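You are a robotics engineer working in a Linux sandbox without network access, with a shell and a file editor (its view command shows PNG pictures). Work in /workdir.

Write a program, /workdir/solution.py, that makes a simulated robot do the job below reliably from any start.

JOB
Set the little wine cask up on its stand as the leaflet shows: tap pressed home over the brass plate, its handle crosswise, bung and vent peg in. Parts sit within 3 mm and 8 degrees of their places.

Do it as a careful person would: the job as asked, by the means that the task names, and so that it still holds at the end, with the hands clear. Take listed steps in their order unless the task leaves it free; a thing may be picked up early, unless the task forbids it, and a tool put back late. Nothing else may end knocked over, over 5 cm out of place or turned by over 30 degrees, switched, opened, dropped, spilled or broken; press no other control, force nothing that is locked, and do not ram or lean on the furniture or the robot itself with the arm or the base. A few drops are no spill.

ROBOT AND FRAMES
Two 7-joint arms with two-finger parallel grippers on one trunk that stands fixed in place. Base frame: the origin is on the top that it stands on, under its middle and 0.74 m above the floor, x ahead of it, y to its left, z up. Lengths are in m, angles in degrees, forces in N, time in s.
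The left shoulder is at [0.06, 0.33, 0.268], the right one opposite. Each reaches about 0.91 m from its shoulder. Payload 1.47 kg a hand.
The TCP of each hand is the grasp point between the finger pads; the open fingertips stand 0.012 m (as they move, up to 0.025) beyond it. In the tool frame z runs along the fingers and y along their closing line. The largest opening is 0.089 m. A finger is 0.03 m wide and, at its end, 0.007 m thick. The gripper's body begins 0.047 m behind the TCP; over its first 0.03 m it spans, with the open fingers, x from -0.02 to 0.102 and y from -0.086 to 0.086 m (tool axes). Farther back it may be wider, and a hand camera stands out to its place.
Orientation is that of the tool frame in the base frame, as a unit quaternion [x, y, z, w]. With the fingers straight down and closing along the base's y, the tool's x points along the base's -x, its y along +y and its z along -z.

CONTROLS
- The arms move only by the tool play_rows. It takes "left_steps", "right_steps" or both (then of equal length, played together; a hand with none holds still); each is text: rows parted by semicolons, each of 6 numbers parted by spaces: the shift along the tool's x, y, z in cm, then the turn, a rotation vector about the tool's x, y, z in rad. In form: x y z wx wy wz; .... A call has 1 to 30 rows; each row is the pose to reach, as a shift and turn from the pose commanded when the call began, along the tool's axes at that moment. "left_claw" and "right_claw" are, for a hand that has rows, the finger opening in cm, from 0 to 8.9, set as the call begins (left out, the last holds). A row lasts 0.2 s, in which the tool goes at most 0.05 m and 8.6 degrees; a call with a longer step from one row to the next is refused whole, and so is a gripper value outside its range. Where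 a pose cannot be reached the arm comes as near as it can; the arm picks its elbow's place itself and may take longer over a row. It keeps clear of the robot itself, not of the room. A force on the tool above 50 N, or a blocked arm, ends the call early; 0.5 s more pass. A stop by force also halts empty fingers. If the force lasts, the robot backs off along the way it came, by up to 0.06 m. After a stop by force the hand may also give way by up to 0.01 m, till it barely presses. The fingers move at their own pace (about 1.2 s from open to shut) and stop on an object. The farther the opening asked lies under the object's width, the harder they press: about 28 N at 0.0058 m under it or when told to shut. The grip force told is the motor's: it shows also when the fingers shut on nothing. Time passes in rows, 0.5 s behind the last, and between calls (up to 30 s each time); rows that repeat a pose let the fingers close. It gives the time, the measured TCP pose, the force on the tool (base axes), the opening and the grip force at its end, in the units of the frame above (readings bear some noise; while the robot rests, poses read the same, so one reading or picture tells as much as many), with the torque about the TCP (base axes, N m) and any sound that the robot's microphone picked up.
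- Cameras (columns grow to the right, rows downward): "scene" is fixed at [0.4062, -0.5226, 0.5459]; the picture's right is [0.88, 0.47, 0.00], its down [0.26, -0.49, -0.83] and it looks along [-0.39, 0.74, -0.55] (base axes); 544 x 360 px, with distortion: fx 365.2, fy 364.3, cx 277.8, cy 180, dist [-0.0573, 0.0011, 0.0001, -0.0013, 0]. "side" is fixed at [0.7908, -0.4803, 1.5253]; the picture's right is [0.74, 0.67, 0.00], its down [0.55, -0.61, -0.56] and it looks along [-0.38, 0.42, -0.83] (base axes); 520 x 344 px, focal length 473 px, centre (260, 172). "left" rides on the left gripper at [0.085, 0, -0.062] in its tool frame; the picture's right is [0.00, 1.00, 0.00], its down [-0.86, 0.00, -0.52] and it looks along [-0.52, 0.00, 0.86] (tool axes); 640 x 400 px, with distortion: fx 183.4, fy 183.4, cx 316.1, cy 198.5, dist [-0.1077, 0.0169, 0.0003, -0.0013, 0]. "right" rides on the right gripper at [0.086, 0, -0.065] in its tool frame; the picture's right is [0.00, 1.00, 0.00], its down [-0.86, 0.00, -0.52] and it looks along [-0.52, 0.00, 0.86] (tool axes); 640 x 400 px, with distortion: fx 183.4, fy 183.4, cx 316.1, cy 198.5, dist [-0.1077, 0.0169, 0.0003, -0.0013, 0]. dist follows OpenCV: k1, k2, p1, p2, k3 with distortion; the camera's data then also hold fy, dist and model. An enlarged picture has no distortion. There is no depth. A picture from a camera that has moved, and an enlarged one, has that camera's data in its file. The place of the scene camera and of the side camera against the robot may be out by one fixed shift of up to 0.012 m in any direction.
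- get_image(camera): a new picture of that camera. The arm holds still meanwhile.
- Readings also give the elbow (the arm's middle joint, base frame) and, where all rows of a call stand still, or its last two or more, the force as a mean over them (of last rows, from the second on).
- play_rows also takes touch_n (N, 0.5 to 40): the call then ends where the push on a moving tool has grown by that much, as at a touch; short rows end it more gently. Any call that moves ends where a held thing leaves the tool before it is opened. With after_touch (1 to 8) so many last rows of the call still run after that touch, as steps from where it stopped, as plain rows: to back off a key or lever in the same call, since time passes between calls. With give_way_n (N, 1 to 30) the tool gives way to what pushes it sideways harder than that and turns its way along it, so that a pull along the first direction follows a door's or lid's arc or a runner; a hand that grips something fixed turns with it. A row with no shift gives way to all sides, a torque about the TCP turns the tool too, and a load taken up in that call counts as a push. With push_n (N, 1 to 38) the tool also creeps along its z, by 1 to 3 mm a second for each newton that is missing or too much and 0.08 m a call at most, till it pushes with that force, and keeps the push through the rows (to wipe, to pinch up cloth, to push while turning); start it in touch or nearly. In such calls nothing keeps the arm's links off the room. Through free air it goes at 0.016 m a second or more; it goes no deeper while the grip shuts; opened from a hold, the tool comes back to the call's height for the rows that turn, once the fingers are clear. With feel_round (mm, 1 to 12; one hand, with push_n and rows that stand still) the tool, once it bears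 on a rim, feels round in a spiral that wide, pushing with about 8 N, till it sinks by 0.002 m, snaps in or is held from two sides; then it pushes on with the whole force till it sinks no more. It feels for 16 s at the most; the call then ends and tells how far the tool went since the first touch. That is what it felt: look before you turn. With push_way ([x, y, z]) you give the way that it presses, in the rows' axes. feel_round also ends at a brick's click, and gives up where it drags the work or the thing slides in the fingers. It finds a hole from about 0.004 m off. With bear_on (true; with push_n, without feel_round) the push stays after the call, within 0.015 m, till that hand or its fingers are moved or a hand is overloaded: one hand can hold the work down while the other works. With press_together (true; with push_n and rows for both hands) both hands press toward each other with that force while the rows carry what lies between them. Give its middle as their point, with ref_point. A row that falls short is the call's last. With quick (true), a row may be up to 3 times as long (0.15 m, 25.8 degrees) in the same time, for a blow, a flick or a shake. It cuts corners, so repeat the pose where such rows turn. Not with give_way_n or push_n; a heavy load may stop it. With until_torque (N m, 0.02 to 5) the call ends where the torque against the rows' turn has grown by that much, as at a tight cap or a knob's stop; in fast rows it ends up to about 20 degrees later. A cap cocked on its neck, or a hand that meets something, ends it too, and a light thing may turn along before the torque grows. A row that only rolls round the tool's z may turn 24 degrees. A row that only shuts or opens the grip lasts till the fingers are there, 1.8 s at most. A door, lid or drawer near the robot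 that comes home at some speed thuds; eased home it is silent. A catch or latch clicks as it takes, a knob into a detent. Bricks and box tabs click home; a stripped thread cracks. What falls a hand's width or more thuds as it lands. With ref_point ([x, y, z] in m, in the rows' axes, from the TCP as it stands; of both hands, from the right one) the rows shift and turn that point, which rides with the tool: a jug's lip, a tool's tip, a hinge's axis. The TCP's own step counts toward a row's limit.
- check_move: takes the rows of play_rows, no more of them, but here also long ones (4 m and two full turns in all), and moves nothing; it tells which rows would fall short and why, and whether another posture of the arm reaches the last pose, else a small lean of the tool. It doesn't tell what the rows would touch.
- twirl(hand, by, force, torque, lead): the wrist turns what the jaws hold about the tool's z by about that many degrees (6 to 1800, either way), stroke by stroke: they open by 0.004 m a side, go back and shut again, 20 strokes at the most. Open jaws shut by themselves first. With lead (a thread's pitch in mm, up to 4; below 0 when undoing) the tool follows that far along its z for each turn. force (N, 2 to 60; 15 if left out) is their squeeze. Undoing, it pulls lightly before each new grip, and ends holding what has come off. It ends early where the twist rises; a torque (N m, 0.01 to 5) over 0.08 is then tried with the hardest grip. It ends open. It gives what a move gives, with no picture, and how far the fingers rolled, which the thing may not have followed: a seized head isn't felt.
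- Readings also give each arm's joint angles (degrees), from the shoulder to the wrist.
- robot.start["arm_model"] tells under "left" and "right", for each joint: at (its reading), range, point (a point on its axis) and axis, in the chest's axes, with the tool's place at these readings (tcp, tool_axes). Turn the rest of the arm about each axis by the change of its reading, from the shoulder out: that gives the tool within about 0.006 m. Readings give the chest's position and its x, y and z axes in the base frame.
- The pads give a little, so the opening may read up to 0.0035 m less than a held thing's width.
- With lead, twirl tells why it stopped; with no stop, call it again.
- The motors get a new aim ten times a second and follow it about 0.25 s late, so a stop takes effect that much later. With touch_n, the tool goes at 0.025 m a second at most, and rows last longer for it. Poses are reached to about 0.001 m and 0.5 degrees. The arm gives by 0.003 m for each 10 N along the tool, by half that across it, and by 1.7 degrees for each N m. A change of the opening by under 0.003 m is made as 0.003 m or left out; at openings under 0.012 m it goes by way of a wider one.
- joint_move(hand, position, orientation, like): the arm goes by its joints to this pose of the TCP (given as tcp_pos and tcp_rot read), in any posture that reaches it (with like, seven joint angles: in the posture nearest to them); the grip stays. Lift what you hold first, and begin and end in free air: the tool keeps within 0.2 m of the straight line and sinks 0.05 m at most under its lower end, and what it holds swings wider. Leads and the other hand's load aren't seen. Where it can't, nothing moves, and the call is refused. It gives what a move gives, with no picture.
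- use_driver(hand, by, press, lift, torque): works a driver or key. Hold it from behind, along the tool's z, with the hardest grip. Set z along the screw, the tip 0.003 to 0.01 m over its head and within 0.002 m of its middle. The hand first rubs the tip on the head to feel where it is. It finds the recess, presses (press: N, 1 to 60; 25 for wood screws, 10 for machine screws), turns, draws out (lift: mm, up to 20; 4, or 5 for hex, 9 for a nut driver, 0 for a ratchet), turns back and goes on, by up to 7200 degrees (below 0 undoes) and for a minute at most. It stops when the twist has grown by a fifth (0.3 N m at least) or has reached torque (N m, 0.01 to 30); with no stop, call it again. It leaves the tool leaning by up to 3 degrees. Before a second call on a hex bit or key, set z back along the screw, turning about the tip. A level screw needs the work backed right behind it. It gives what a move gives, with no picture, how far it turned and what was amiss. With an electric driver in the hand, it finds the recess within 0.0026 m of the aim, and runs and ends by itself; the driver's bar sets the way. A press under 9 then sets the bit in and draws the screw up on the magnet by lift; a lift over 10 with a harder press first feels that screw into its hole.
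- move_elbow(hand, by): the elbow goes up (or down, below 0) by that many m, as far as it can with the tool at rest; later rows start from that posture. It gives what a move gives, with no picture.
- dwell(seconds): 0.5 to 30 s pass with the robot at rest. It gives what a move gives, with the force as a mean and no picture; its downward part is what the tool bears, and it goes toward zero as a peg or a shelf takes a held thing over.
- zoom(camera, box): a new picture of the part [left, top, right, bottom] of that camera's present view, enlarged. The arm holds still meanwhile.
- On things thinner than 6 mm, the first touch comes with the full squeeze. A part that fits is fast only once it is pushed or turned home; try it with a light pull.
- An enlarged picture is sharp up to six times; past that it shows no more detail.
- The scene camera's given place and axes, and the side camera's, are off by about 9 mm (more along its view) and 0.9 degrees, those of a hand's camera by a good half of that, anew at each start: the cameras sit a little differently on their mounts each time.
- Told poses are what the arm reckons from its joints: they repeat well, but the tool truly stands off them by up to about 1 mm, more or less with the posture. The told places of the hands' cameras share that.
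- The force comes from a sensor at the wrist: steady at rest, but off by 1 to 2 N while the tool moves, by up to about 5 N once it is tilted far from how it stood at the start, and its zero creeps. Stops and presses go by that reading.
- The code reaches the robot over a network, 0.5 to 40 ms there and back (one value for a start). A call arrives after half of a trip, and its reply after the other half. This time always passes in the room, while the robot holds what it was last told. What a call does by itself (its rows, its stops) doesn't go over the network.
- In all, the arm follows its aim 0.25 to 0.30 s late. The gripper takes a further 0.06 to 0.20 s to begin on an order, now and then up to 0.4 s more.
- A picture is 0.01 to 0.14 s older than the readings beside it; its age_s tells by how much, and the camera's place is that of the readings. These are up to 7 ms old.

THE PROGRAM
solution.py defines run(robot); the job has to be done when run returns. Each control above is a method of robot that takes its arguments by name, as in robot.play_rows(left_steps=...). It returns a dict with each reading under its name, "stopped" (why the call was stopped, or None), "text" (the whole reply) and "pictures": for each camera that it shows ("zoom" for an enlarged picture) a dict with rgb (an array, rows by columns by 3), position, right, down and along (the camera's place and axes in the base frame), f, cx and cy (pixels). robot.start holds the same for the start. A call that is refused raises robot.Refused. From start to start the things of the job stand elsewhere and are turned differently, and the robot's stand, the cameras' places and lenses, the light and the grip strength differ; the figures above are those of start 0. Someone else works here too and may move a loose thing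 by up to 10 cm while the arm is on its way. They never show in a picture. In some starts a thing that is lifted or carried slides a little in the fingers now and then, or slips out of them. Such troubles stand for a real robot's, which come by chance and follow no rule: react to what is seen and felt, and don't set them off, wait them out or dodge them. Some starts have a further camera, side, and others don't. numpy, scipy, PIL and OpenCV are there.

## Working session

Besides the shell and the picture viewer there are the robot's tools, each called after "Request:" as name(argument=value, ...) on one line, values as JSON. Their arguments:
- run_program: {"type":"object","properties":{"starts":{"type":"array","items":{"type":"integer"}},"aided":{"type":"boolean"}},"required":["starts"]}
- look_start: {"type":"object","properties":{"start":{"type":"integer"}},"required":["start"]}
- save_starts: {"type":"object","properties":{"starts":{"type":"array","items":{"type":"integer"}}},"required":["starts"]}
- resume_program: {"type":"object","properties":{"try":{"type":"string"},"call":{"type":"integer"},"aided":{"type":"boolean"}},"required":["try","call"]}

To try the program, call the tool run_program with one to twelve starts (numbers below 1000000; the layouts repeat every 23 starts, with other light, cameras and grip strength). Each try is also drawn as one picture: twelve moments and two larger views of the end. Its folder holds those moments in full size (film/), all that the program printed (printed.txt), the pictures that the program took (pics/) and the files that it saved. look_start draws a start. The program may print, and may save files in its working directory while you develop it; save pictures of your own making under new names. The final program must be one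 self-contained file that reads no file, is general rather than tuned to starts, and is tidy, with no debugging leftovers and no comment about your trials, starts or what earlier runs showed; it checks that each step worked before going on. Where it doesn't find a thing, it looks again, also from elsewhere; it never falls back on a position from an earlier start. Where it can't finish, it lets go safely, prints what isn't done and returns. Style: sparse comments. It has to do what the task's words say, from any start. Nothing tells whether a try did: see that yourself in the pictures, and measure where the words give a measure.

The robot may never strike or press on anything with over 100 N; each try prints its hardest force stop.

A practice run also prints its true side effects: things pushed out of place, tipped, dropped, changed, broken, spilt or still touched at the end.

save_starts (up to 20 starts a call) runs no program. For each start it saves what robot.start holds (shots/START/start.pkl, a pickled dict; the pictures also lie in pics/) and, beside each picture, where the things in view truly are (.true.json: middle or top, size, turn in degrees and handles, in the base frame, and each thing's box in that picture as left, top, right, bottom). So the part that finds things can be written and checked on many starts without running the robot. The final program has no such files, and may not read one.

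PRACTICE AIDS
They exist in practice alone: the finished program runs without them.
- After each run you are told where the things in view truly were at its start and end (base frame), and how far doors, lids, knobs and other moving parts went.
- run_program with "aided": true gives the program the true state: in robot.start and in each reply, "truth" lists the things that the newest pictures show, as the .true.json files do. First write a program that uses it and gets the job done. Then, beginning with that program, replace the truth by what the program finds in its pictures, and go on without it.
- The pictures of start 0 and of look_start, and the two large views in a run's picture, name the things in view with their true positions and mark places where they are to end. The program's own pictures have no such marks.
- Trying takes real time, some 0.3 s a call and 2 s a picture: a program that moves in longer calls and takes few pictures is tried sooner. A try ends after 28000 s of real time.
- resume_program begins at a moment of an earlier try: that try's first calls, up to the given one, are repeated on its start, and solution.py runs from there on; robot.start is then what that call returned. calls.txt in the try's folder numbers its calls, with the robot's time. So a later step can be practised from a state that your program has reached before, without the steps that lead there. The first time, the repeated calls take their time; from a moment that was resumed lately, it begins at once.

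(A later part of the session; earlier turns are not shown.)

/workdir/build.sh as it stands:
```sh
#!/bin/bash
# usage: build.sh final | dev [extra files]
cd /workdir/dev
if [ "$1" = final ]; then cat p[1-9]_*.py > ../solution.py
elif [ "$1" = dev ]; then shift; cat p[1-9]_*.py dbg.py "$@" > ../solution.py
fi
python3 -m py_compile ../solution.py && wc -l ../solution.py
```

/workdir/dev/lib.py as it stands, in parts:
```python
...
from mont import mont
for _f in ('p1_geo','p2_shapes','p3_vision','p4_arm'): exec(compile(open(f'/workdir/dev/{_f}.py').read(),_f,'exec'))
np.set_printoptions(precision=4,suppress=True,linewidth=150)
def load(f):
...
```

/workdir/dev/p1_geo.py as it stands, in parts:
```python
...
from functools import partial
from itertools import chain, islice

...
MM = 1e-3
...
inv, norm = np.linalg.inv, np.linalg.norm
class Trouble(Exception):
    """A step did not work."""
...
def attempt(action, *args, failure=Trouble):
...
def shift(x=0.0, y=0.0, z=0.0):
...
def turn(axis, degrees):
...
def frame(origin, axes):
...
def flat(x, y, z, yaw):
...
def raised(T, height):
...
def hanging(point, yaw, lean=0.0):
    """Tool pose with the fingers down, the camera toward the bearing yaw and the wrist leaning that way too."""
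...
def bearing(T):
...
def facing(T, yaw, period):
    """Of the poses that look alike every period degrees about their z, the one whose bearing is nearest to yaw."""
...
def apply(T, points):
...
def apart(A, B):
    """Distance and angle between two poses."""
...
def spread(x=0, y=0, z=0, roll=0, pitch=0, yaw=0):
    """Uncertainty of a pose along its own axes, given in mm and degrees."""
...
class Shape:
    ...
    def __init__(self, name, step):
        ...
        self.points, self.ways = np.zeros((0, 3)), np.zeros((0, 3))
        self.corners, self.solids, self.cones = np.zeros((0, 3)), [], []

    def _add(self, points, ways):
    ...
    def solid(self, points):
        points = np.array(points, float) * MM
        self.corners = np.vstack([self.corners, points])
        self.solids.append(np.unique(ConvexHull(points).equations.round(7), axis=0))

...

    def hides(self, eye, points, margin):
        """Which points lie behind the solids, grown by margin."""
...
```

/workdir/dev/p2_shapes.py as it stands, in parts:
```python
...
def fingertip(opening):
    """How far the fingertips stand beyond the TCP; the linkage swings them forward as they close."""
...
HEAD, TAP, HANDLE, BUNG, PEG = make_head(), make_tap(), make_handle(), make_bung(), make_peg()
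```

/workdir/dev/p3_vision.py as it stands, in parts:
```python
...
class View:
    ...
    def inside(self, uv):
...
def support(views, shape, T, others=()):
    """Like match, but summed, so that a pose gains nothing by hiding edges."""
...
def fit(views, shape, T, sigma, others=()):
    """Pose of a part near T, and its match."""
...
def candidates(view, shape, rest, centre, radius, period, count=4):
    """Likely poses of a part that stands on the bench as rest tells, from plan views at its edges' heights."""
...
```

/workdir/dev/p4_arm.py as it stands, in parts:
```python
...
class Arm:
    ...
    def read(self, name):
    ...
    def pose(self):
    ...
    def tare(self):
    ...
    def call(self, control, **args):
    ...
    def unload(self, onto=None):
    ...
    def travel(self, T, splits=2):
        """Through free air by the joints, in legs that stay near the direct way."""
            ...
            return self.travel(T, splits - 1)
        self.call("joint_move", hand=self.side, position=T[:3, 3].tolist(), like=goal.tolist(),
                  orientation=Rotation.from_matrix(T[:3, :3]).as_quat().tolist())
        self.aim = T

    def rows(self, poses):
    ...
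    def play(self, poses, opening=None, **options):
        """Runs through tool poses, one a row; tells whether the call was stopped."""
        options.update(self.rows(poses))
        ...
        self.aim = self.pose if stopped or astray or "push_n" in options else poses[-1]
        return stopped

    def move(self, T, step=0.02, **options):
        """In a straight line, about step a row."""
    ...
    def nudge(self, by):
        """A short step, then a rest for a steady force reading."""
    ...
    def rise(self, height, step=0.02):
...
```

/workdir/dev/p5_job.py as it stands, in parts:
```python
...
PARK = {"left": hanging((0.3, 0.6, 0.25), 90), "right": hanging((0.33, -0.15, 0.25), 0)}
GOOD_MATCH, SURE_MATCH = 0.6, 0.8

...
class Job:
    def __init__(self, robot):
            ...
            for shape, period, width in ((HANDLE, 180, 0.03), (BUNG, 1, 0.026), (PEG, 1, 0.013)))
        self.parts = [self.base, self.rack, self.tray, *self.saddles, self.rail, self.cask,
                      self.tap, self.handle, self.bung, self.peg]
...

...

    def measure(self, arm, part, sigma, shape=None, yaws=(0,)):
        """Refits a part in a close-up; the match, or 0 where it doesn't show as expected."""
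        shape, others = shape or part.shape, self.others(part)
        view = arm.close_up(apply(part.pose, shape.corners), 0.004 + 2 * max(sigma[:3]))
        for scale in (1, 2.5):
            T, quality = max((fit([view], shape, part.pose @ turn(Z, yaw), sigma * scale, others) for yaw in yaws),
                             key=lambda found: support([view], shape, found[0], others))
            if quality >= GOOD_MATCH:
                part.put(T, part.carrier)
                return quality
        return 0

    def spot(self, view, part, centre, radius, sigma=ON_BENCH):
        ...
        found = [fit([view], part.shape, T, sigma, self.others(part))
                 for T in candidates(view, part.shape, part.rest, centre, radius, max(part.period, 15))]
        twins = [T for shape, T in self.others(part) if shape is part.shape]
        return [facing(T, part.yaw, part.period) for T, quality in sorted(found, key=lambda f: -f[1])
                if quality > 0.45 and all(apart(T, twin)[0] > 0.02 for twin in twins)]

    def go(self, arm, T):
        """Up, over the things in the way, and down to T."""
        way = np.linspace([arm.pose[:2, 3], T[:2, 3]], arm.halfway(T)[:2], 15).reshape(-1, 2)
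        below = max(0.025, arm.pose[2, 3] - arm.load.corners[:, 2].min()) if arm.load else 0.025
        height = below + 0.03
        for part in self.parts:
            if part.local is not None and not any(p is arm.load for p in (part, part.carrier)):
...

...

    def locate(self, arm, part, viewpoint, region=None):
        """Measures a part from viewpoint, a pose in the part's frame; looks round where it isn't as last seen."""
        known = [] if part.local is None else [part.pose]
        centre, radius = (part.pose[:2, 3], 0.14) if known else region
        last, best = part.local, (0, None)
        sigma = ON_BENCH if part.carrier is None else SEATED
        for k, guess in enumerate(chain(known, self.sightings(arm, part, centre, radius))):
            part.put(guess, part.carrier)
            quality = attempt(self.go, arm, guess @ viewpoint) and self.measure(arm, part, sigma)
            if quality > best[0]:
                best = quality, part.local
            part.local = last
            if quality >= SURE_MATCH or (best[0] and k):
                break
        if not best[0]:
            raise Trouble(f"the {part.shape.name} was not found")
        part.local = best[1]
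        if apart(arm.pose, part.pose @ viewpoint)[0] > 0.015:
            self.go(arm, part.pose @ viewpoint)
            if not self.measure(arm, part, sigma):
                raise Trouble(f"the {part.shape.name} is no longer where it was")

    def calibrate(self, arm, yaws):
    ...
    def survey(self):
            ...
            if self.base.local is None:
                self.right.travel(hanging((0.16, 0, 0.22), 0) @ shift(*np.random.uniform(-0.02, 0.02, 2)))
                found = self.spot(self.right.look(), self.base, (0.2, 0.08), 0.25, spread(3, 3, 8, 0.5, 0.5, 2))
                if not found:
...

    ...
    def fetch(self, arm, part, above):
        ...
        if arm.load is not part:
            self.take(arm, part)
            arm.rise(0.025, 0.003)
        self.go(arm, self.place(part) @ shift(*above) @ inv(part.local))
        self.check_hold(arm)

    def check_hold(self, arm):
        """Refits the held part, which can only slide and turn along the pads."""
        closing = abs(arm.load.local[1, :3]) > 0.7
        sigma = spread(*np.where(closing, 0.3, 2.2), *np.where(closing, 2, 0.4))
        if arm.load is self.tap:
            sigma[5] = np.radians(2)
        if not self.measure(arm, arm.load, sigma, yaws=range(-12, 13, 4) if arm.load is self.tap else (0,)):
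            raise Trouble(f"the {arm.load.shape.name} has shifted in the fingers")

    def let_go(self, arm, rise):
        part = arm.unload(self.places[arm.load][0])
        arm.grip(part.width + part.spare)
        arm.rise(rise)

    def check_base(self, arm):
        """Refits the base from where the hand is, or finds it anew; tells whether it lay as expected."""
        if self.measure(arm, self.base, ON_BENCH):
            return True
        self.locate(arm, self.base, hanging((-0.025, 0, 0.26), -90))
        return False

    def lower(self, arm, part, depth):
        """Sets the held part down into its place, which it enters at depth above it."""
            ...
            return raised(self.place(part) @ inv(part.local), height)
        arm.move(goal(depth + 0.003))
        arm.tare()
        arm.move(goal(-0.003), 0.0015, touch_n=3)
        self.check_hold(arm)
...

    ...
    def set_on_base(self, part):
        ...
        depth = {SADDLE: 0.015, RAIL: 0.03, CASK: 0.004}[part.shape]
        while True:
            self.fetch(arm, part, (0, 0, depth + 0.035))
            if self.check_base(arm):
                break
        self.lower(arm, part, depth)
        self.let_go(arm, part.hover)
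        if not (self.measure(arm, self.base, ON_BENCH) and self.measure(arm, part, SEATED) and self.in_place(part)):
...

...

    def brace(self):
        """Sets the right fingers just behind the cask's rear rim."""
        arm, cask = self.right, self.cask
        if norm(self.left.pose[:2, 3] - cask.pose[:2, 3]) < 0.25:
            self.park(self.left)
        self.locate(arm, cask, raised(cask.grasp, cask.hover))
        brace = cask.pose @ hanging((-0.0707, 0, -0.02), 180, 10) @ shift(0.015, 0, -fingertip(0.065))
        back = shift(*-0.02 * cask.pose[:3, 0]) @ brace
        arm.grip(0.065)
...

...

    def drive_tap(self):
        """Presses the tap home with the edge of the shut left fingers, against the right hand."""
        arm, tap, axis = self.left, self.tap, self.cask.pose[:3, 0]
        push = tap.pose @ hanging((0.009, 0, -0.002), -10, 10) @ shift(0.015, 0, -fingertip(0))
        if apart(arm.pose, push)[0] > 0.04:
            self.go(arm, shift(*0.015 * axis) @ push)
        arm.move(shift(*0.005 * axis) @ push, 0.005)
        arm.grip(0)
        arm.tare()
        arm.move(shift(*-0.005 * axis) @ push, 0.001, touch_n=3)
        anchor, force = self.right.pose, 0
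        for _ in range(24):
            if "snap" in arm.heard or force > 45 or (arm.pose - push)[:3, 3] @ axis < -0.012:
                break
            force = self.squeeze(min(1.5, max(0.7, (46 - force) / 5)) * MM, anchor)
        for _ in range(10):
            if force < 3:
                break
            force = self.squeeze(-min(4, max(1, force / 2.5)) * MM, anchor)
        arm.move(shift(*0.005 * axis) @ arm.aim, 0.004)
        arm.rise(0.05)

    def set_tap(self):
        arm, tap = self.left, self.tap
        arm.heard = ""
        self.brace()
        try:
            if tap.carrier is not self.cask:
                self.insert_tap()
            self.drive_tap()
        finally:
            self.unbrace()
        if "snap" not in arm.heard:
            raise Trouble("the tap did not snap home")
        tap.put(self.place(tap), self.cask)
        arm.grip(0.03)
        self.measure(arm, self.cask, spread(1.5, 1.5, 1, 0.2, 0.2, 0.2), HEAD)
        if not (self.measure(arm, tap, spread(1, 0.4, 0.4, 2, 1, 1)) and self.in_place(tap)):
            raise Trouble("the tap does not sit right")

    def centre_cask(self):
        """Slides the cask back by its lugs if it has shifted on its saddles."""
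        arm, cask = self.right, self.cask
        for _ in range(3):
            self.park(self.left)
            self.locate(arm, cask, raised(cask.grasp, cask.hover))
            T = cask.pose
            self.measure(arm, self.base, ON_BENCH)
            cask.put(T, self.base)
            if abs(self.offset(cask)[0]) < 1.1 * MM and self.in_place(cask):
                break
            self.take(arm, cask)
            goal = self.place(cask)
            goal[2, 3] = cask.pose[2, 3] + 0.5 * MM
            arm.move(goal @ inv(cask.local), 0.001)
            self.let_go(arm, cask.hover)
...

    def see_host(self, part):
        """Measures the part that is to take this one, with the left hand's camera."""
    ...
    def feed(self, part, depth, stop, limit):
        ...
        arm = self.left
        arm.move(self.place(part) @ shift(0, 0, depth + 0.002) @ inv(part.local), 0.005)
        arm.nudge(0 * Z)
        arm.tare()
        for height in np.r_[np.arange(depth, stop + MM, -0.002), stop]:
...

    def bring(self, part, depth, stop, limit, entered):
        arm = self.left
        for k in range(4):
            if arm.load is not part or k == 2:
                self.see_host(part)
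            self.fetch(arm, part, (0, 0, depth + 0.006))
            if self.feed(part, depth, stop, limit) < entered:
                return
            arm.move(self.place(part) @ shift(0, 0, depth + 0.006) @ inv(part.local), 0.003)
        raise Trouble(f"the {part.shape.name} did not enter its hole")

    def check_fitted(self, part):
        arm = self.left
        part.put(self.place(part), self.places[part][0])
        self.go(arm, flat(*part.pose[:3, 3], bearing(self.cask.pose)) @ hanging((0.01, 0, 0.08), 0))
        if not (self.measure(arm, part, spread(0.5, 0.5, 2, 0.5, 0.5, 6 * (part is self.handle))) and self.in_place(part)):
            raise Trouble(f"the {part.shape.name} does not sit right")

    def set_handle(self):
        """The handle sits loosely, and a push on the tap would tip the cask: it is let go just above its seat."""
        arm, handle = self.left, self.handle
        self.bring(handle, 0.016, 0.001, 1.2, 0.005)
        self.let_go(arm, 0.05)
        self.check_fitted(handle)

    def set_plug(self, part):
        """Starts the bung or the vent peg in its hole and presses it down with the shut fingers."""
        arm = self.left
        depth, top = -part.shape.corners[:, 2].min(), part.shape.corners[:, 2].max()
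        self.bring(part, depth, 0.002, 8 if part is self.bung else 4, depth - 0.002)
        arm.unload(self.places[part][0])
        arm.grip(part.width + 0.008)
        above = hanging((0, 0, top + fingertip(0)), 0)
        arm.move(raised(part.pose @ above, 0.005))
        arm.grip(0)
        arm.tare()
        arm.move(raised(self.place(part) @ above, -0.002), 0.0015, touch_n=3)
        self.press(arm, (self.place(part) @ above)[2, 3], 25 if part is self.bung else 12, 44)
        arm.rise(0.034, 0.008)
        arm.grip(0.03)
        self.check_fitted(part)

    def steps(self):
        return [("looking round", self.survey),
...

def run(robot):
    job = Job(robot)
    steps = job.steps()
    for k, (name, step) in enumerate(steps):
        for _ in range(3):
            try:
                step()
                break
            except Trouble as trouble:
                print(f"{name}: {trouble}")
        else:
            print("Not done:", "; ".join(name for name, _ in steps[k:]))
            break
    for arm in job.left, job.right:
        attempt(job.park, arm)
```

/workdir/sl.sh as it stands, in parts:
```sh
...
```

```bash
cd /workdir; grep -h "stopped" runs/02[01]_*/log.txt | grep -v "touch_n" | sed -E 's/.*(play_|joint) (\{[^}]*\}).*stopped/\1 \2 stopped/; s/[0-9.]+/N/g' | sort | uniq -c | sort -rn | cut -c1-260 | head; echo; grep -h "stopped" runs/02[01]_*/log.txt | grep "touch_n" | sed -E 's/.*stopped/stopped/; s/[0-9.]+/N/g' | sort | uniq -c | sort -rn | cut -c1-260| head; echo; for s in 0 14 11; do grep -E "^== after|>> brace" runs/021_start$s/log.txt | cut -c1-200; echo; done; awk '/>> set_tap/,/== after set_tap/' runs/021_start14/log.txt | ./sl.sh | cut -c1-190
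```

```text
      5 play_ {} stopped in row N (right hand): the held thing left the tool; the commanded pose is now the measured one 
      4 play_ {'push_n': N, 'feel_round': N, 'push_way': [N, -N, N]} stopped in row N (right hand): it sank and bears again, or is held from two sides; the commanded pose is now the measured one 
      3 play_ {} stopped in row N (right hand): the force on the tool passed its limit at N N (the readings are from after the stop); the commanded pose is now the measured one 
      3 play_ {'push_n': N, 'feel_round': N, 'push_way': [N, N, N]} stopped in row N (right hand): it sank and bears again, or is held from two sides; the commanded pose is now the measured one 
      2 joint {} stopped (right hand): the force on the tool passed its limit at N N (the readings are from after the stop); the commanded pose is now the measured one [ N  -N  N N  -N  N -N]
      1    EXC #N right play_rows (N -N N | yaw -N tilt N) the saddle left the fingers | stopped in row N (right hand): the held thing left the tool; the commanded pose is now the measured  
      1    EXC #N right joint_move (N -N N | yaw N tilt N) the rail left the fingers | stopped (right hand): the held thing left the tool; the commanded pose is now the measured one thud

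     94 stopped in row N (right hand): the force on the tool changed by as much as was asked; the commanded pose now lies on the row's line, as far along as the tool got 
     77 stopped in row N (left hand): the force on the tool changed by as much as was asked; the commanded pose now lies on the row's line, as far along as the tool got 

== after survey  #28
== after set_on_base saddle #51 saddle [-0.42 -0.37 -0.25 | -0.16 0.08 -0.04]
== after set_on_base saddle #74 saddle [0.27 -0.56 0.06 | -0.03 0.09 -0.07]
== after set_on_base rail #97 rail [-0.38 0.20 -0.69 | 0.19 0.17 0.07]
== after make_room  #97 saddle [-0.42 -0.37 -0.25 | -0.16 0.08 -0.04] saddle [0.27 -0.56 0.06 | -0.03 0.09 -0.07] rail [-0.38 0.20 -0.69 | 0.19 0.17 0.07]
== after set_on_base cask #122 cask [-0.34 -0.09 0.08 | 0.07 0.09 0.16]
== after find_tray  #126 saddle [-0.42 -0.37 -0.25 | -0.16 0.08 -0.04] saddle [0.27 -0.56 0.06 | -0.03 0.09 -0.07] rail [-0.38 0.20 -0.69 | 0.19 0.17 0.07] cask [-0.34 -0.09 0.08 | 0.07 0.09 0.16]
>> brace  #126
== after set_tap  #177 saddle [-0.42 -0.37 -0.25 | -0.16 0.08 -0.04] saddle [0.27 -0.56 0.06 | -0.03 0.09 -0.07] rail [-0.38 0.20 -0.69 | 0.19 0.17 0.07] cask [-1.30 -1.43 -0.07 | 0.16 0.12 0.13] tap 
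== after centre_cask  #216 saddle [-0.42 -0.37 -0.25 | -0.16 0.08 -0.04] saddle [0.27 -0.56 0.06 | -0.03 0.09 -0.07] rail [-0.38 0.20 -0.69 | 0.19 0.17 0.07] cask [-0.98 0.16 0.03 | 0.07 0.18 -0.06] t
== after set_handle  #265 saddle [-0.42 -0.37 -0.25 | -0.16 0.08 -0.04] saddle [0.27 -0.56 0.06 | -0.03 0.09 -0.07] rail [-0.38 0.20 -0.69 | 0.19 0.17 0.07] cask [-0.89 -1.04 -0.15 | 0.07 0.23 -0.04] 
== after set_plug bung #315 bung [0.19 -0.64 0.19 | -0.03 0.13 -0.00]
== after set_plug vent peg #355 vent peg [-0.12 0.01 0.07 | 0.00 -0.00 0.00]
== after centre_cask  #391 saddle [-0.42 -0.37 -0.25 | -0.16 0.08 -0.04] saddle [0.27 -0.56 0.06 | -0.03 0.09 -0.07] rail [-0.38 0.20 -0.69 | 0.19 0.17 0.07] cask [-0.59 -0.12 -0.07 | 0.01 0.25 -0.05]

== after survey  #28
== after set_on_base saddle #52 saddle [-0.23 -0.27 -0.12 | -0.06 0.03 -0.02]
== after set_on_base saddle #74 saddle [-0.01 -1.29 -0.27 | -0.08 -0.11 0.03]
== after set_on_base rail #96 rail [-0.69 0.28 -0.64 | -0.21 0.32 0.25]
== after make_room  #96 saddle [-0.23 -0.27 -0.12 | -0.06 0.03 -0.02] saddle [-0.01 -1.29 -0.27 | -0.08 -0.11 0.03] rail [-0.69 0.28 -0.64 | -0.21 0.32 0.25]
== after set_on_base cask #121 cask [-1.05 -0.01 -0.12 | 0.05 0.08 -0.04]
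== after find_tray  #125 saddle [-0.23 -0.27 -0.12 | -0.06 0.03 -0.02] saddle [-0.01 -1.29 -0.27 | -0.08 -0.11 0.03] rail [-0.69 0.28 -0.64 | -0.21 0.32 0.25] cask [-1.05 -0.01 -0.12 | 0.05 0.08 -0.04
>> brace  #125
== after set_tap  #173 saddle [-0.23 -0.27 -0.12 | -0.06 0.03 -0.02] saddle [-0.01 -1.29 -0.27 | -0.08 -0.11 0.03] rail [-0.69 0.28 -0.64 | -0.21 0.32 0.25] cask [-2.69 0.77 -0.58 | 0.07 0.15 -0.11] t
== after centre_cask  #212 saddle [-0.23 -0.27 -0.12 | -0.06 0.03 -0.02] saddle [-0.01 -1.29 -0.27 | -0.08 -0.11 0.03] rail [-0.69 0.28 -0.64 | -0.21 0.32 0.25] cask [-0.65 -0.02 0.44 | 0.14 0.12 0.24
== after set_handle  #249 saddle [-0.23 -0.27 -0.12 | -0.06 0.03 -0.02] saddle [-0.01 -1.29 -0.27 | -0.08 -0.11 0.03] rail [-0.69 0.28 -0.64 | -0.21 0.32 0.25] cask [-0.93 0.31 1.13 | 0.14 0.36 0.13] 
== after set_plug bung #297 bung [-0.30 -0.22 0.34 | 0.03 0.02 0.00]
== after set_plug vent peg #338 vent peg [-0.07 0.12 0.16 | -0.10 -0.01 -0.00]
== after centre_cask  #374 saddle [-0.23 -0.27 -0.12 | -0.06 0.03 -0.02] saddle [-0.01 -1.29 -0.27 | -0.08 -0.11 0.03] rail [-0.69 0.28 -0.64 | -0.21 0.32 0.25] cask [-1.06 -0.25 1.04 | 0.09 0.43 0.32

== after survey  #27
== after set_on_base saddle #50 saddle [0.26 -0.27 -0.42 | -0.04 0.00 0.35]
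== after set_on_base saddle #75 saddle [0.78 -0.51 -0.11 | 0.12 -0.00 -0.06]
== after set_on_base rail #96 rail [-0.23 -0.47 -0.53 | 0.20 0.17 0.22]
== after make_room  #96 saddle [0.26 -0.27 -0.42 | -0.04 0.00 0.35] saddle [0.78 -0.51 -0.11 | 0.12 -0.00 -0.06] rail [-0.23 -0.47 -0.53 | 0.20 0.17 0.22]
== after set_on_base cask #121 cask [-0.53 -0.78 0.14 | -0.28 -0.04 -0.18]
== after find_tray  #125 saddle [0.26 -0.27 -0.42 | -0.04 0.00 0.35] saddle [0.78 -0.51 -0.11 | 0.12 -0.00 -0.06] rail [-0.23 -0.47 -0.53 | 0.20 0.17 0.22] cask [-0.53 -0.78 0.14 | -0.28 -0.04 -0.18]
>> brace  #125
== after set_tap  #174 saddle [0.26 -0.27 -0.42 | -0.04 0.00 0.35] saddle [0.78 -0.51 -0.11 | 0.12 -0.00 -0.06] rail [-0.23 -0.47 -0.53 | 0.20 0.17 0.22] cask [-2.46 -2.02 -0.20 | -0.34 -0.00 -0.22] t
== after centre_cask  #213 saddle [0.26 -0.27 -0.42 | -0.04 0.00 0.35] saddle [0.78 -0.51 -0.11 | 0.12 -0.00 -0.06] rail [-0.23 -0.47 -0.53 | 0.20 0.17 0.22] cask [-1.14 -0.58 0.26 | -0.07 0.42 0.04] 
== after set_handle  #250 saddle [0.26 -0.27 -0.42 | -0.04 0.00 0.35] saddle [0.78 -0.51 -0.11 | 0.12 -0.00 -0.06] rail [-0.23 -0.47 -0.53 | 0.20 0.17 0.22] cask [-2.57 -0.92 0.07 | -0.07 0.03 -0.23] 
== after set_plug bung #298 bung [-0.16 0.36 0.64 | -0.12 0.16 -0.00]
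== after set_plug vent peg #315
== after set_plug vent peg #319
== after set_plug vent peg #323

>> set_tap #125
>> brace #125
>> locate cask #125
 #126 t=169.7 r joint {} (162.3 83.2 241.0 | yaw -12.05 tilt 179.68) F [0.1 0. 0.2] M [0. 0.03 0. ] op 77.5/0N [ 43. -10. 32. 124. 6. 65. 83.]
 fit054 cask views [127] (162.4 82.7 103.7 | yaw 78.14 tilt 0.23) m 0.86 moved [-0.29 -0.18 0.11 | -0.01 0.01 -0.02]
 #128 t=171.3 r play_ {'claw': 6.5} (162.3 83.1 240.9 | yaw -12.05 tilt 179.77) F [ 0.1 -0.3 0.2] M [0.04 0.03 0. ] op 64.8/0N 
 #129 t=173.7 r joint {} (140.0 -24.2 224.1 | yaw -101.89 tilt 170.13) F [0. 0.2 0.6] M [-0.05 0.01 0. ] op 64.8/0N [ 60. -40. 14. 154. 12. 56. 167.]
 #130 t=174.6 r play (140.5 -24.3 200.9 | yaw -101.81 tilt 170.03) F [-0.3 -0.1 0.6] M [-0.01 -0.03 0. ] op 64.5/0N 
 #131 t=179.1 r play_ {'touch_n': 5} (139.8 -24.0 101.1 | yaw -101.72 tilt 170.13) F [-0.1 0.2 0.7] M [-0.04 -0.01 0.01] op 64.5/0N 
 #132 t=180.7 r play (143.9 -4.8 100.9 | yaw -101.81 tilt 170.12) F [-0.2 0. 0.4] M [-0.01 -0.01 -0.01] op 64.8/0N 
>> insert_tap #132
 #133 t=182.4 l play_ {'claw': 2.9} (194.9 445.9 159.9 | yaw 60.10 tilt 179.89) F [-0.1 0.3 -0.4] M [-0.06 -0.01 0. ] op 28.9/0N 
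 #134 t=183.7 l play (195.0 446.5 223.9 | yaw 60.10 tilt 179.84) F [-0.3 -0.2 -0.4] M [ 0.02 -0.05 0.01] op 28.9/0N 
 #135 t=186.0 l joint {} (187.8 204.9 223.1 | yaw 68.13 tilt 169.94) F [0.2 0.2 0.5] M [-0.02 0.02 0.01] op 28.9/0N [ 89. -42. -34. 146. 164. -64. -44.]
 #136 t=187.3 l play (187.4 205.4 153.0 | yaw 68.15 tilt 169.75) F [-0.1 0.5 -0.2] M [-0.08 -0.02 0.02] op 28.9/0N 
 fit055 cask head views [137] (162.4 84.6 103.9 | yaw 78.11 tilt 0.19) m 0.91 moved [1.90 0.42 0.19 | 0.03 -0.03 -0.03]
>> take tap #137
>> locate tap #137
 #138 t=188.7 l play (188.1 205.4 224.3 | yaw 68.13 tilt 169.78) F [ 0.1 0.6 -0.4] M [-0.1 0. 0. ] op 28.9/0N 
 #139 t=189.9 l joint {} (260.9 269.0 223.9 | yaw 74.46 tilt 167.68) F [ 0. 0. -0.4] M [-0.03 0.01 0.01] op 28.9/0N [ 76. -37. -49. 139. 163. -65. -66.]
 #140 t=190.9 l joint {} (269.9 322.1 223.8 | yaw 77.52 tilt 165.30) F [ 0.1 0. -0.3] M [-0.02 0.01 0.01] op 28.9/0N [ 68. -38. -55. 137. 163. -68. -77.]
 #141 t=192.3 l joint {} (176.6 379.3 223.6 | yaw 80.03 tilt 164.03) F [ 0.2 0.3 -0.6] M [-0.08 0.03 0. ] op 28.9/0N [ 39. -54. -43. 149. 162. -76. -86.]
 #142 t=194.2 l play (176.0 379.0 97.4 | yaw 79.89 tilt 163.94) F [ 0. 0.4 -0.2] M [-0.06 0.01 0.01] op 28.9/0N 
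 fit056 tap views [143] (175.0 366.7 30.4 | yaw 89.89 tilt 1.99) m 0.85 moved [0.48 -0.44 -0.39 | 0.02 -0.04 0.07]
 #144 t=195.4 l play (176.9 378.4 72.0 | yaw 79.89 tilt 163.94) F [0.3 0.3 0.1] M [-0.05 0.04 0. ] op 28.9/0N 
 #145 t=197.2 l play_ {'touch_n': 5} (176.8 377.7 47.1 | yaw 79.89 tilt 163.94) F [ 0.2 0.5 -0.6] M [-0.1 0.02 0. ] op 28.9/0N 
 #146 t=198.5 l play_ {'claw': 0} (176.8 377.7 47.0 | yaw 79.89 tilt 163.94) F [-0.1 0.4 -0.6] M [-0.08 0.02 -0.01] op 18.1/28N 
 #147 t=200.8 l play (176.9 378.4 72.5 | yaw 79.87 tilt 164.11) F [ 0.1 0.4 -1.1] M [-0.07 0.02 0. ] op 18.1/28N 
 #148 t=203.0 l play (176.9 377.9 220.1 | yaw 80.06 tilt 164.10) F [-0.3 0.4 -0.8] M [-0.07 -0.05 0.02] op 18.1/28N 
 #149 t=204.5 l joint {} (269.8 325.9 219.8 | yaw 77.11 tilt 164.32) F [ 0.1 0.5 -1.1] M [-0.09 0.01 0.02] op 18.1/28N [ 67. -39. -56. 137. 163. -67. -79.]
 #150 t=205.4 l joint {} (263.1 275.8 219.8 | yaw 74.42 tilt 165.66) F [-0.1 0.5 -0.3] M [-0.06 -0.02 0.01] op 18.1/28N [ 75. -39. -51. 139. 163. -64. -69.]
 #151 t=206.6 l joint {} (191.8 215.8 219.3 | yaw 67.98 tilt 165.95) F [ 0. 0.2 -0.8] M [-0.03 -0.02 0.01] op 18.1/28N [ 86. -45. -37. 148. 165. -64. -50.]
 #152 t=208.3 l play (191.6 215.4 101.0 | yaw 67.90 tilt 165.91) F [-0.1 0.4 -1.1] M [-0.07 -0.02 0.01] op 18.1/28N 
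 fit057 tap views [153] (187.4 205.6 83.7 | yaw 67.88 tilt 0.30) m 0.71 moved [-0.04 0.23 -0.33 | -0.35 0.05 2.00]
 fit058 tap views [153] (187.4 205.7 83.7 | yaw 71.44 tilt 0.30) m 0.73 moved [0.00 0.23 -0.31 | -0.33 0.14 1.56]
 fit059 tap views [153] (187.4 205.7 83.8 | yaw 74.20 tilt 0.31) m 0.74 moved [0.05 0.22 -0.29 | -0.33 0.17 0.31]
 fit060 tap views [153] (187.4 205.6 83.7 | yaw 77.89 tilt 0.29) m 0.88 moved [-0.01 0.24 -0.36 | -0.34 -0.08 0.00]
 fit061 tap views [153] (187.4 205.6 83.7 | yaw 77.97 tilt 0.29) m 0.87 moved [0.01 0.24 -0.36 | -0.34 -0.05 -3.92]
 fit062 tap views [153] (187.4 205.8 83.8 | yaw 86.21 tilt 0.31) m 0.77 moved [0.16 0.19 -0.26 | -0.30 0.22 0.32]
 fit063 tap views [153] (187.4 205.8 83.8 | yaw 89.39 tilt 0.36) m 0.80 moved [0.19 0.17 -0.25 | -0.28 0.30 -0.50]
 #154 t=210.3 l play (189.7 203.9 100.8 | yaw 68.02 tilt 165.63) F [-0.3 0.4 -0.8] M [-0.07 -0.04 0.03] op 18.1/28N 
 #155 t=215.0 l play_ {'touch_n': 4} (186.1 187.8 100.7 | yaw 68.04 tilt 165.85) F [ 0.4 1.4 -0.5] M [-0.04 -0.02 0.02] op 18.1/28N TOUCH 19
 #156 t=216.1 l play_ {'claw': 2.6} (185.9 187.9 100.7 | yaw 67.89 tilt 165.60) F [-0.2 0.3 0.2] M [-0.05 -0.04 0.02] op 25.9/0N 
>> drive_tap #156
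 #157 t=217.7 l play (192.3 209.0 102.7 | yaw 67.97 tilt 169.88) F [ 0.1 -0.1 -0.3] M [0. 0.01 0. ] op 25.9/0N 
 #158 t=219.0 l play_ {'claw': 0} (192.3 209.0 102.7 | yaw 67.97 tilt 169.88) F [ 0.1 -0.1 -0.2] M [ 0. -0.01 0. ] op 0.0/22N 
 #159 t=221.4 l play_ {'touch_n': 3} (190.0 203.3 102.4 | yaw 67.97 tilt 169.88) F [ 0.3 1.6 -0.2] M [-0.08 -0.02 0.01] op 0.0/22N TOUCH 9
 #160 t=222.3 l play (189.9 203.0 103.3 | yaw 67.98 tilt 170.10) F [1.3 4.8 0.3] M [ 0. -0.01 0.01] op 0.0/23N 
 #161 t=223.2 l play (190.1 202.5 103.2 | yaw 68.08 tilt 170.33) F [1.6 7.8 0.9] M [ 0.14 -0.09 0.01] op 0.0/23N 
 #162 t=224.2 l play (189.7 202.2 102.6 | yaw 68.09 tilt 170.49) F [ 2.8 11.4 0.5] M [ 0.17 -0.1 0.01] op 0.0/22N 
 #163 t=225.1 l play (188.7 202.0 102.4 | yaw 68.09 tilt 170.81) F [ 3.6 14.6 0.3] M [ 0.22 -0.1 0.01] op 0.0/22N 
 #164 t=226.1 l play (189.1 200.6 104.4 | yaw 68.10 tilt 170.87) F [ 4.2 17.2 6.1] M [ 0.27 -0.1 0. ] op 0.0/22N 
 HEARD snap
 #165 t=227.0 l play (189.5 201.0 104.3 | yaw 68.15 tilt 170.07) F [1.8 7.4 4.2] M [0.05 0.02 0. ] op 0.0/23N 
 #166 t=227.9 l play (190.2 202.3 103.3 | yaw 67.97 tilt 169.78) F [0. 0.4 0.1] M [-0.07 -0.02 0.02] op 0.0/23N 
 #167 t=228.9 l play (191.6 207.5 103.1 | yaw 67.97 tilt 169.78) F [-0.4 0.3 0.3] M [-0.05 -0.06 0.02] op 0.0/23N 
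 #168 t=230.0 l play (191.9 207.3 152.9 | yaw 67.96 tilt 169.81) F [ 0. -0.2 -0.4] M [0.01 0. 0. ] op 0.0/22N 
 #169 t=231.1 r play (141.4 -17.2 100.5 | yaw -101.73 tilt 169.97) F [-0.2 0. 0.9] M [-0.04 -0.02 -0.01] op 64.8/0N 
 #170 t=232.7 r play (141.5 -18.0 200.9 | yaw -101.81 tilt 170.03) F [-0.1 0.1 0.7] M [-0.04 -0.01 0. ] op 64.8/0N 
 #171 t=234.2 l play_ {'claw': 3.0} (191.9 207.2 152.5 | yaw 67.96 tilt 169.97) F [-0.1 -0.1 -0.1] M [ 0. -0.03 0. ] op 30.0/0N 
 fit064 cask head views [172] (161.2 81.6 103.1 | yaw 78.08 tilt 0.28) m 0.83 moved [-3.25 0.54 -0.76 | 0.00 0.09 -0.03]
 fit065 tap views [173] (181.3 175.9 82.7 | yaw 78.24 tilt 1.74) m 0.92 moved [0.52 -0.18 0.04 | 1.37 0.86 0.15]
== after set_tap #173 saddle [-0.23 -0.27 -0.12 | -0.06 0.03 -0.02] saddle [-0.01 -1.29 -0.27 | -0.08 -0.11 0.03] rail [-0.69 0.28 -0.64 | -0.21 0.32 0.25] cask [-2.69 0.77 -0.58 | 0.07 0.15
```

```bash
cd /workdir; cp -r dev dev_bak_ctx4; python3 - <<'EOF'
import re
def sub(f, a, b, n=1):
    s=open(f).read(); assert s.count(a)>=1, (f,a); s=s.replace(a,b) if n==0 else s.replace(a,b,n); open(f,'w').write(s)
f='dev/p1_geo.py'
sub(f,'''        self.corners, self.solids, self.cones = np.zeros((0, 3)), [], []
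''','''        self.corners, self.solids, self.cones, self.core = np.zeros((0, 3)), [], [], None
''')
sub(f,'''        self.corners = np.vstack([self.corners, points])
''','''        if not self.solids:
            self.core = points.mean(0)
        self.corners = np.vstack([self.corners, points])
''')
sub(f,'''    def hides(self, eye, points, margin):''','''    def gap(self, points):
        """About how far the nearest of the points stays outside the solids; below 0 inside."""
        return min((points @ planes[:, :3].T + planes[:, 3]).max(1).min() for planes in self.solids)

    def hides(self, eye, points, margin):''')

f='dev/p4_arm.py'
sub(f,'''        self.call("joint_move", hand=self.side, position=T[:3, 3].tolist(), like=goal.tolist(),
                  orientation=Rotation.from_matrix(T[:3, :3]).as_quat().tolist())
        self.aim = T
''','''        stopped = self.call("joint_move", hand=self.side, position=T[:3, 3].tolist(), like=goal.tolist(),
                            orientation=Rotation.from_matrix(T[:3, :3]).as_quat().tolist())["stopped"]
        self.aim = self.pose if stopped else T
        if stopped:
            raise Trouble(f"the {self.side} hand was stopped on its way")
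''')
sub(f,'''        """Runs through tool poses, one a row; tells whether the call was stopped."""''','''        """Runs through tool poses, one a row; tells whether a touch ended the call."""''')
sub(f,'''        return stopped

    def move(''','''        if stopped and not options.keys() & {"touch_n", "push_n"}:
            raise Trouble(f"the {self.side} hand was stopped on its way")
        return stopped

    def move(''')

f='dev/p5_job.py'
sub(f,'''GOOD_MATCH, SURE_MATCH = 0.6, 0.8''','''FAIR_MATCH, GOOD_MATCH, SURE_MATCH = 0.45, 0.6, 0.8''')
sub(f,'''    def measure(self, arm, part, sigma, shape=None, yaws=(0,)):
        """Refits a part in a close-up; the match, or 0 where it doesn't show as expected."""
        shape, others = shape or part.shape, self.others(part)
        view = arm.close_up(apply(part.pose, shape.corners), 0.004 + 2 * max(sigma[:3]))
        for scale in (1, 2.5):
            T, quality = max((fit([view], shape, part.pose @ turn(Z, yaw), sigma * scale, others) for yaw in yaws),
                             key=lambda found: support([view], shape, found[0], others))
            if quality >= GOOD_MATCH:
                part.put(T, part.carrier)
                return quality
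        return 0
''','''    def measure(self, arm, part, sigma, shape=None, guesses=(), enough=GOOD_MATCH):
        """Refits a part in a close-up; the match, or 0 where it doesn't show as expected."""
        shape, others, found = shape or part.shape, self.others(part), []
        view = arm.close_up(apply(part.pose, shape.corners), 0.004 + 2 * max(sigma[:3]))
        for scale in (1, 2.5):
            found += [fit([view], shape, T, sigma * scale, others) for T in guesses or [part.pose]]
            T, quality = max(found, key=lambda f: support([view], shape, f[0], others))
            if quality >= GOOD_MATCH:
                break
        if quality < enough:
            return 0
        part.put(T, part.carrier)
        return quality

    def clashes(self, part, T):
        """Whether a part at T would be inside something else."""
        core = apply(T, [part.shape.core])
        return any(shape.gap(apply(inv(P), core)) < MM for shape, P in self.others(part))
''')
sub(f,'''        twins = [T for shape, T in self.others(part) if shape is part.shape]
        return [facing(T, part.yaw, part.period) for T, quality in sorted(found, key=lambda f: -f[1])
                if quality > 0.45 and all(apart(T, twin)[0] > 0.02 for twin in twins)]
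''','''        return [facing(T, part.yaw, part.period) for T, quality in sorted(found, key=lambda f: -f[1])
                if quality > FAIR_MATCH and not self.clashes(part, T)]
''')
sub(f,'''                 for T in candidates(view, part.shape, part.rest, centre, radius, max(part.period, 15))]''',
'''                 for T in candidates(view, part.shape, part.rest, centre, radius, max(part.period, 15), 6)]''')
sub(f,'''    def locate(self, arm, part, viewpoint, region=None):
        """Measures a part from viewpoint, a pose in the part's frame; looks round where it isn't as last seen."""
        known = [] if part.local is None else [part.pose]
        centre, radius = (part.pose[:2, 3], 0.14) if known else region
        last, best = part.local, (0, None)
        sigma = ON_BENCH if part.carrier is None else SEATED
        for k, guess in enumerate(chain(known, self.sightings(arm, part, centre, radius))):
            part.put(guess, part.carrier)
            quality = attempt(self.go, arm, guess @ viewpoint) and self.measure(arm, part, sigma)
            if quality > best[0]:
                best = quality, part.local
            part.local = last
            if quality >= SURE_MATCH or (best[0] and k):
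                break
        if not best[0]:
            raise Trouble(f"the {part.shape.name} was not found")
        part.local = best[1]
        if apart(arm.pose, part.pose @ viewpoint)[0] > 0.015:
            self.go(arm, part.pose @ viewpoint)
            if not self.measure(arm, part, sigma):
                raise Trouble(f"the {part.shape.name} is no longer where it was")
''','''    def inspect(self, arm, part, viewpoint):
        """Measures a part from viewpoint, a pose in the part's frame."""
        sigma = ON_BENCH if part.carrier is None else SEATED
        return attempt(self.go, arm, part.pose @ viewpoint) and self.measure(arm, part, sigma)

    def search(self, arm, part, viewpoint, centre, radius):
        """Looks round for a part on the bench."""
        last = part.carrier, part.local
        for guess in self.sightings(arm, part, centre, radius):
            part.put(guess)
            if self.inspect(arm, part, viewpoint) and not self.clashes(part, part.pose):
                return
            part.carrier, part.local = last
        raise Trouble(f"the {part.shape.name} was not found")

    def find_base(self, arm):
        self.locate(arm, self.base, hanging((-0.025, 0, 0.26), -90))
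        return True

    def locate(self, arm, part, viewpoint, region=None):
        """Measures a part as last seen, else where its stand has gone, else wherever the pictures show it."""
        if part.local is None:
            self.search(arm, part, viewpoint, *region)
        elif not (self.inspect(arm, part, viewpoint)
                  or (part.carrier and self.find_base(arm) and self.inspect(arm, part, viewpoint))):
            self.search(arm, part, viewpoint, part.pose[:2, 3], 0.14)
        if apart(arm.pose, part.pose @ viewpoint)[0] > 0.004 and not self.inspect(arm, part, viewpoint):
            raise Trouble(f"the {part.shape.name} is no longer where it was")
''')
sub(f,'''                self.right.travel(hanging((0.16, 0, 0.22), 0) @ shift(*np.random.uniform(-0.02, 0.02, 2)))
''','''                self.go(self.right, next(self.lookouts))
''')
sub(f,'''        self.parts = [self.base,''','''        self.lookouts = cycle(hanging((0.16 + 0.03 * k, 0.02 * k, 0.22), 25 * k) for k in range(4))
        self.parts = [self.base,''')
sub('dev/p1_geo.py','from itertools import chain, islice','from itertools import cycle, islice')
sub(f,'''            self.take(arm, part)
            arm.rise(0.025, 0.003)
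        self.go(arm, self.place(part) @ shift(*above) @ inv(part.local))
        self.check_hold(arm)

    def check_hold(self, arm):
        """Refits the held part, which can only slide and turn along the pads."""
        closing = abs(arm.load.local[1, :3]) > 0.7
        sigma = spread(*np.where(closing, 0.3, 2.2), *np.where(closing, 2, 0.4))
        if arm.load is self.tap:
            sigma[5] = np.radians(2)
        if not self.measure(arm, arm.load, sigma, yaws=range(-12, 13, 4) if arm.load is self.tap else (0,)):
            raise Trouble(f"the {arm.load.shape.name} has shifted in the fingers")
''','''            self.take(arm, part)
            self.lift(arm)
        self.go(arm, self.place(part) @ shift(*above) @ inv(part.local))
        self.check_hold(arm, (0, 0.005, 0.01, 0.015))

    def lift(self, arm):
        """Lifts what has just been gripped, but leaves it if it holds fast."""
        if arm.move(raised(arm.aim, 0.025), 0.003, touch_n=15):
            part = arm.unload()
            arm.grip(arm.opening + part.spare)
            raise Trouble(f"the {part.shape.name} does not come free")

    def check_hold(self, arm, slides=(0,)):
        """Refits the held part, which can only slide and turn along the pads."""
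        part, yaws = arm.load, [0]
        closing = abs(part.local[1, :3]) > 0.7
        sigma = spread(*np.where(closing, 0.3, (1, 1, 2.2)), *np.where(closing, 2, 0.4))
        if part is self.tap:
            sigma[5], yaws = np.radians(2), range(-12, 13, 4)
        guesses = [raised(part.pose, -slide) @ turn(Z, yaw) for slide in slides for yaw in yaws]
        if not self.measure(arm, part, sigma, guesses=guesses, enough=FAIR_MATCH):
            raise Trouble(f"the {part.shape.name} has shifted in the fingers")
''')
sub(f,'''    def check_base(self, arm):
        """Refits the base from where the hand is, or finds it anew; tells whether it lay as expected."""
        if self.measure(arm, self.base, ON_BENCH):
            return True
        self.locate(arm, self.base, hanging((-0.025, 0, 0.26), -90))
        return False

''','')
sub(f,'''        while True:
            self.fetch(arm, part, (0, 0, depth + 0.035))
            if self.check_base(arm):
                break
''','''        self.fetch(arm, part, (0, 0, depth + 0.035))
        if not self.measure(arm, self.base, ON_BENCH):
            self.find_base(arm)
            raise Trouble("the base was not where it had been")
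''')
sub(f,'''        arm.move(goal(depth + 0.003))
        arm.tare()
''','''        arm.move(goal(depth + 0.003), 0.005, touch_n=5)
        arm.tare()
''')
sub(f,'''        self.locate(arm, cask, raised(cask.grasp, cask.hover))
        brace = cask.pose @ hanging((-0.0707, 0, -0.02), 180, 10) @ shift(0.015, 0, -fingertip(0.065))
''','''        self.see_cask()
        seat = cask.pose @ shift(np.clip(-self.offset(cask)[0], -MM, MM))
        brace = seat @ hanging((-0.0702, 0, -0.02), 180, 10) @ shift(0.015, 0, -fingertip(0.065))
''')
sub(f,'''    def brace(self):
        """Sets the right fingers just behind the cask's rear rim."""
        arm, cask = self.right, self.cask
        if norm(self.left.pose[:2, 3] - cask.pose[:2, 3]) < 0.25:
            self.park(self.left)
''','''    def see_cask(self):
        """Measures the cask and the base under it with the right hand's camera."""
        arm, cask = self.right, self.cask
        if norm(self.left.pose[:2, 3] - cask.pose[:2, 3]) < 0.25:
            self.park(self.left)
        self.locate(arm, cask, raised(cask.grasp, cask.hover))
        T = cask.pose
        self.measure(arm, self.base, ON_BENCH)
        cask.put(T, cask.carrier)

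    def brace(self):
        """Sets the right fingers against the cask's rear rim."""
        arm, cask = self.right, self.cask
''')
s=open(f).read()
a=s.index('    def centre_cask(self):'); b=s.index('    def see_host(self, part):')
s=s[:a]+'''    def centre_cask(self):
        """Eases the cask back by its lugs if it has shifted on its saddles."""
        arm, cask = self.right, self.cask
        self.see_cask()
        for limit in (1.4, 1.8, 2.2):
            if abs(self.offset(cask)[0]) < limit * MM and self.in_place(cask):
                return self.park(arm)
            self.take(arm, cask)
            goal = self.place(cask) @ inv(cask.local)
            arm.play([goal, raised(goal, MM), raised(goal, 2 * MM), raised(goal, 2 * MM), goal, goal])
            self.let_go(arm, cask.hover)
            self.see_cask()
        raise Trouble("the cask does not sit right")

'''+s[b:]
a=s.index('    def drive_tap(self):'); b=s.index('    def centre_cask(self):')
s=s[:a]+'''    def drive_tap(self):
        """Presses the tap home with the edge of the shut left fingers, against the right hand; tells if it is home."""
        arm, tap, axis = self.left, self.tap, self.cask.pose[:3, 0]
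        push = tap.pose @ hanging((0.009, 0, -0.002), -10, 10) @ shift(0.015, 0, -fingertip(0))
        if apart(arm.pose, push)[0] > 0.04:
            self.go(arm, shift(*0.015 * axis) @ push)
        arm.move(shift(*0.005 * axis) @ push, 0.005)
        arm.grip(0)
        arm.tare()
        arm.move(shift(*-0.005 * axis) @ push, 0.001, touch_n=3)
        anchor, force, arm.heard = self.right.pose, 0, ""
        for _ in range(24):
            home = "snap" in arm.heard or force > 45
            if home or (arm.pose - push)[:3, 3] @ axis < -0.012:
                break
            force = self.squeeze(min(1.5, max(0.7, (46 - force) / 5)) * MM, anchor)
        for _ in range(10):
            if force < 3:
                break
            force = self.squeeze(-min(4, max(1, force / 2.5)) * MM, anchor)
        arm.move(shift(*0.005 * axis) @ arm.aim, 0.004)
        arm.rise(0.05)
        return home

    def set_tap(self):
        arm, tap = self.left, self.tap
        self.brace()
        try:
            if tap.carrier is not self.cask:
                self.insert_tap()
            home = self.drive_tap()
        finally:
            self.unbrace()
        arm.grip(0.03)
        self.measure(arm, self.cask, spread(1.5, 1.5, 1, 0.2, 0.2, 0.2), HEAD)
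        self.check_fitted(tap, hanging((0.01, 0, 0.068), -10, 10), spread(1, 0.4, 0.4, 2, 1, 1))
        if not home:
            raise Trouble("the tap did not snap home")

'''+s[b:]
a=s.index('    def bring(self, part'); b=s.index('    def steps(self):')
s=s[:a]+'''    def bring(self, part, depth, stop, limit, entered):
        arm = self.left
        for k in range(4):
            if arm.load is not part or k == 2:
                self.see_host(part)
            self.fetch(arm, part, (0, 0, depth + 0.02))
            if self.feed(part, depth, stop, limit) < entered:
                return
            arm.move(self.place(part) @ shift(0, 0, depth + 0.006) @ inv(part.local), 0.003)
        raise Trouble(f"the {part.shape.name} did not enter its hole")

    def check_fitted(self, part, viewpoint, sigma):
        """Looks at a fitting in its place, from another side if need be."""
        arm, host = self.left, self.places[part][0]
        for yaw in (0, -25, -50):
            part.put(self.place(part), host)
            self.go(arm, flat(*part.pose[:3, 3], bearing(self.cask.pose) + yaw) @ viewpoint)
            seen = self.measure(arm, part, sigma)
            if seen and self.in_place(part):
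                return
        if not seen:
            part.put(part.pose)
        raise Trouble(f"the {part.shape.name} does not sit right")

    def set_handle(self):
        """The handle sits loosely, and a push on the tap would tip the cask: it is let go just above its seat."""
        arm, handle = self.left, self.handle
        self.bring(handle, 0.016, 0.001, 1.2, 0.005)
        self.let_go(arm, 0.05)
        self.check_fitted(handle, hanging((0.01, 0, 0.08), 0), spread(0.5, 0.5, 2, 0.5, 0.5, 6))

    def set_plug(self, part):
        """Starts the bung or the vent peg in its hole and presses it down with the shut fingers."""
        arm, host = self.left, self.places[part][0]
        depth, top = -part.shape.corners[:, 2].min(), part.shape.corners[:, 2].max()
        above = hanging((0, 0, top + fingertip(0)), 0)
        if part.carrier is not host:
            self.bring(part, depth, 0.002, 8 if part is self.bung else 4, depth - 0.002)
            arm.unload(host)
            arm.grip(part.width + 0.008)
        arm.move(raised(part.pose @ above, 0.005))
        arm.grip(0)
        arm.tare()
        arm.move(raised(self.place(part) @ above, -0.002), 0.0015, touch_n=3)
        self.press(arm, (self.place(part) @ above)[2, 3], 25 if part is self.bung else 12, 44)
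        arm.rise(0.034, 0.008)
        arm.grip(0.03)
        self.check_fitted(part, hanging((0.01, 0, 0.08), 0), spread(0.5, 0.5, 2, 0.5, 0.5, 0))

    def put_back(self, arm):
        """Sets what the hand still holds down where it came from."""
        if arm.load:
            goal = arm.load.taken_from @ inv(arm.load.local)
            self.go(arm, raised(goal, 0.04))
            arm.move(raised(goal, -0.002), 0.003, touch_n=4)
            part = arm.unload()
            arm.grip(part.width + part.spare)
            arm.rise(0.05)

'''+s[b:]
a=s.index('def run(robot):')
s=s[:a]+'''def run(robot):
    job = Job(robot)
    steps = job.steps()
    for k, (name, step) in enumerate(steps):
        for _ in range(6):
            try:
                step()
                break
            except Trouble as trouble:
                print(f"{name}: {trouble}")
        else:
            print("Not done:", "; ".join(name for name, _ in steps[k:]))
            break
    for arm in job.left, job.right:
        attempt(job.put_back, arm)
        attempt(job.park, arm)
'''
open(f,'w').write(s)
sub(f,'''        arm.move(self.place(part) @ shift(0, 0, depth + 0.002) @ inv(part.local), 0.005)
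        arm.nudge(0 * Z)
''','''        arm.move(self.place(part) @ shift(0, 0, depth + 0.004) @ inv(part.local), 0.005)
        self.check_hold(arm)
        arm.play([self.place(part) @ shift(0, 0, depth + 0.002) @ inv(part.local)] * 3)
''')
sub(f,'''    def go(self, arm, T):
        """Up, over the things in the way, and down to T."""
''','''    def go(self, arm, T):
        """Up, over the things in the way, and down to T."""
        distance, angle = apart(arm.aim, T)
        if distance < 0.012 and angle < 5:
            return arm.move(T, 0.006)
''')
EOF
./build.sh dev
```

```text
1390 ../solution.py
```

```bash
cd /workdir; cat > sub.py <<'EOF'
def sub(f, a, b):
    f='/workdir/dev/'+{'1':'p1_geo.py','2':'p2_shapes.py','3':'p3_vision.py','4':'p4_arm.py','5':'p5_job.py'}.get(str(f),str(f))
    s=open(f).read(); assert s.count(a)==1, (f,s.count(a),a); open(f,'w').write(s.replace(a,b))
def between(f, a, b, new):
    f='/workdir/dev/'+{'1':'p1_geo.py','2':'p2_shapes.py','3':'p3_vision.py','4':'p4_arm.py','5':'p5_job.py'}.get(str(f),str(f))
    s=open(f).read(); i=s.index(a); j=s.index(b,i) if b else len(s); open(f,'w').write(s[:i]+new+s[j:])
EOF
python3 - <<'EOF'
from sub import *
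sub(5,'part.pose @ viewpoint)[0] > 0.004 and','part.pose @ viewpoint)[0] > 0.008 and')
sub(5,'''            arm.grip(part.width + 0.008)
        arm.move(raised(part.pose @ above, 0.005))
''','''            arm.grip(part.width + 0.008)
            arm.move(raised(part.pose @ above, 0.005))
        else:
            self.go(arm, raised(part.pose @ above, 0.005))
''')
sub(5,'hanging((0.01, 0, 0.068), -10, 10)','hanging((0.033, -0.004, 0.069), -10, 10)')
sub(5,'-0.0702','-0.0698')
sub(5,'''        T = cask.pose
        self.measure(arm, self.base, ON_BENCH)
        cask.put(T, cask.carrier)
''','''        T = cask.pose
        self.measure(arm, self.base, ON_BENCH)
        cask.put(T, cask.carrier)
        if norm(self.offset(cask)) > 0.012:
            raise Trouble("the cask is off its saddles")
''')
sub(5,'FAIR_MATCH, GOOD_MATCH, SURE_MATCH = 0.45, 0.6, 0.8','FAIR_MATCH, GOOD_MATCH = 0.45, 0.6')
EOF
./build.sh dev
```

```text
1394 ../solution.py
```

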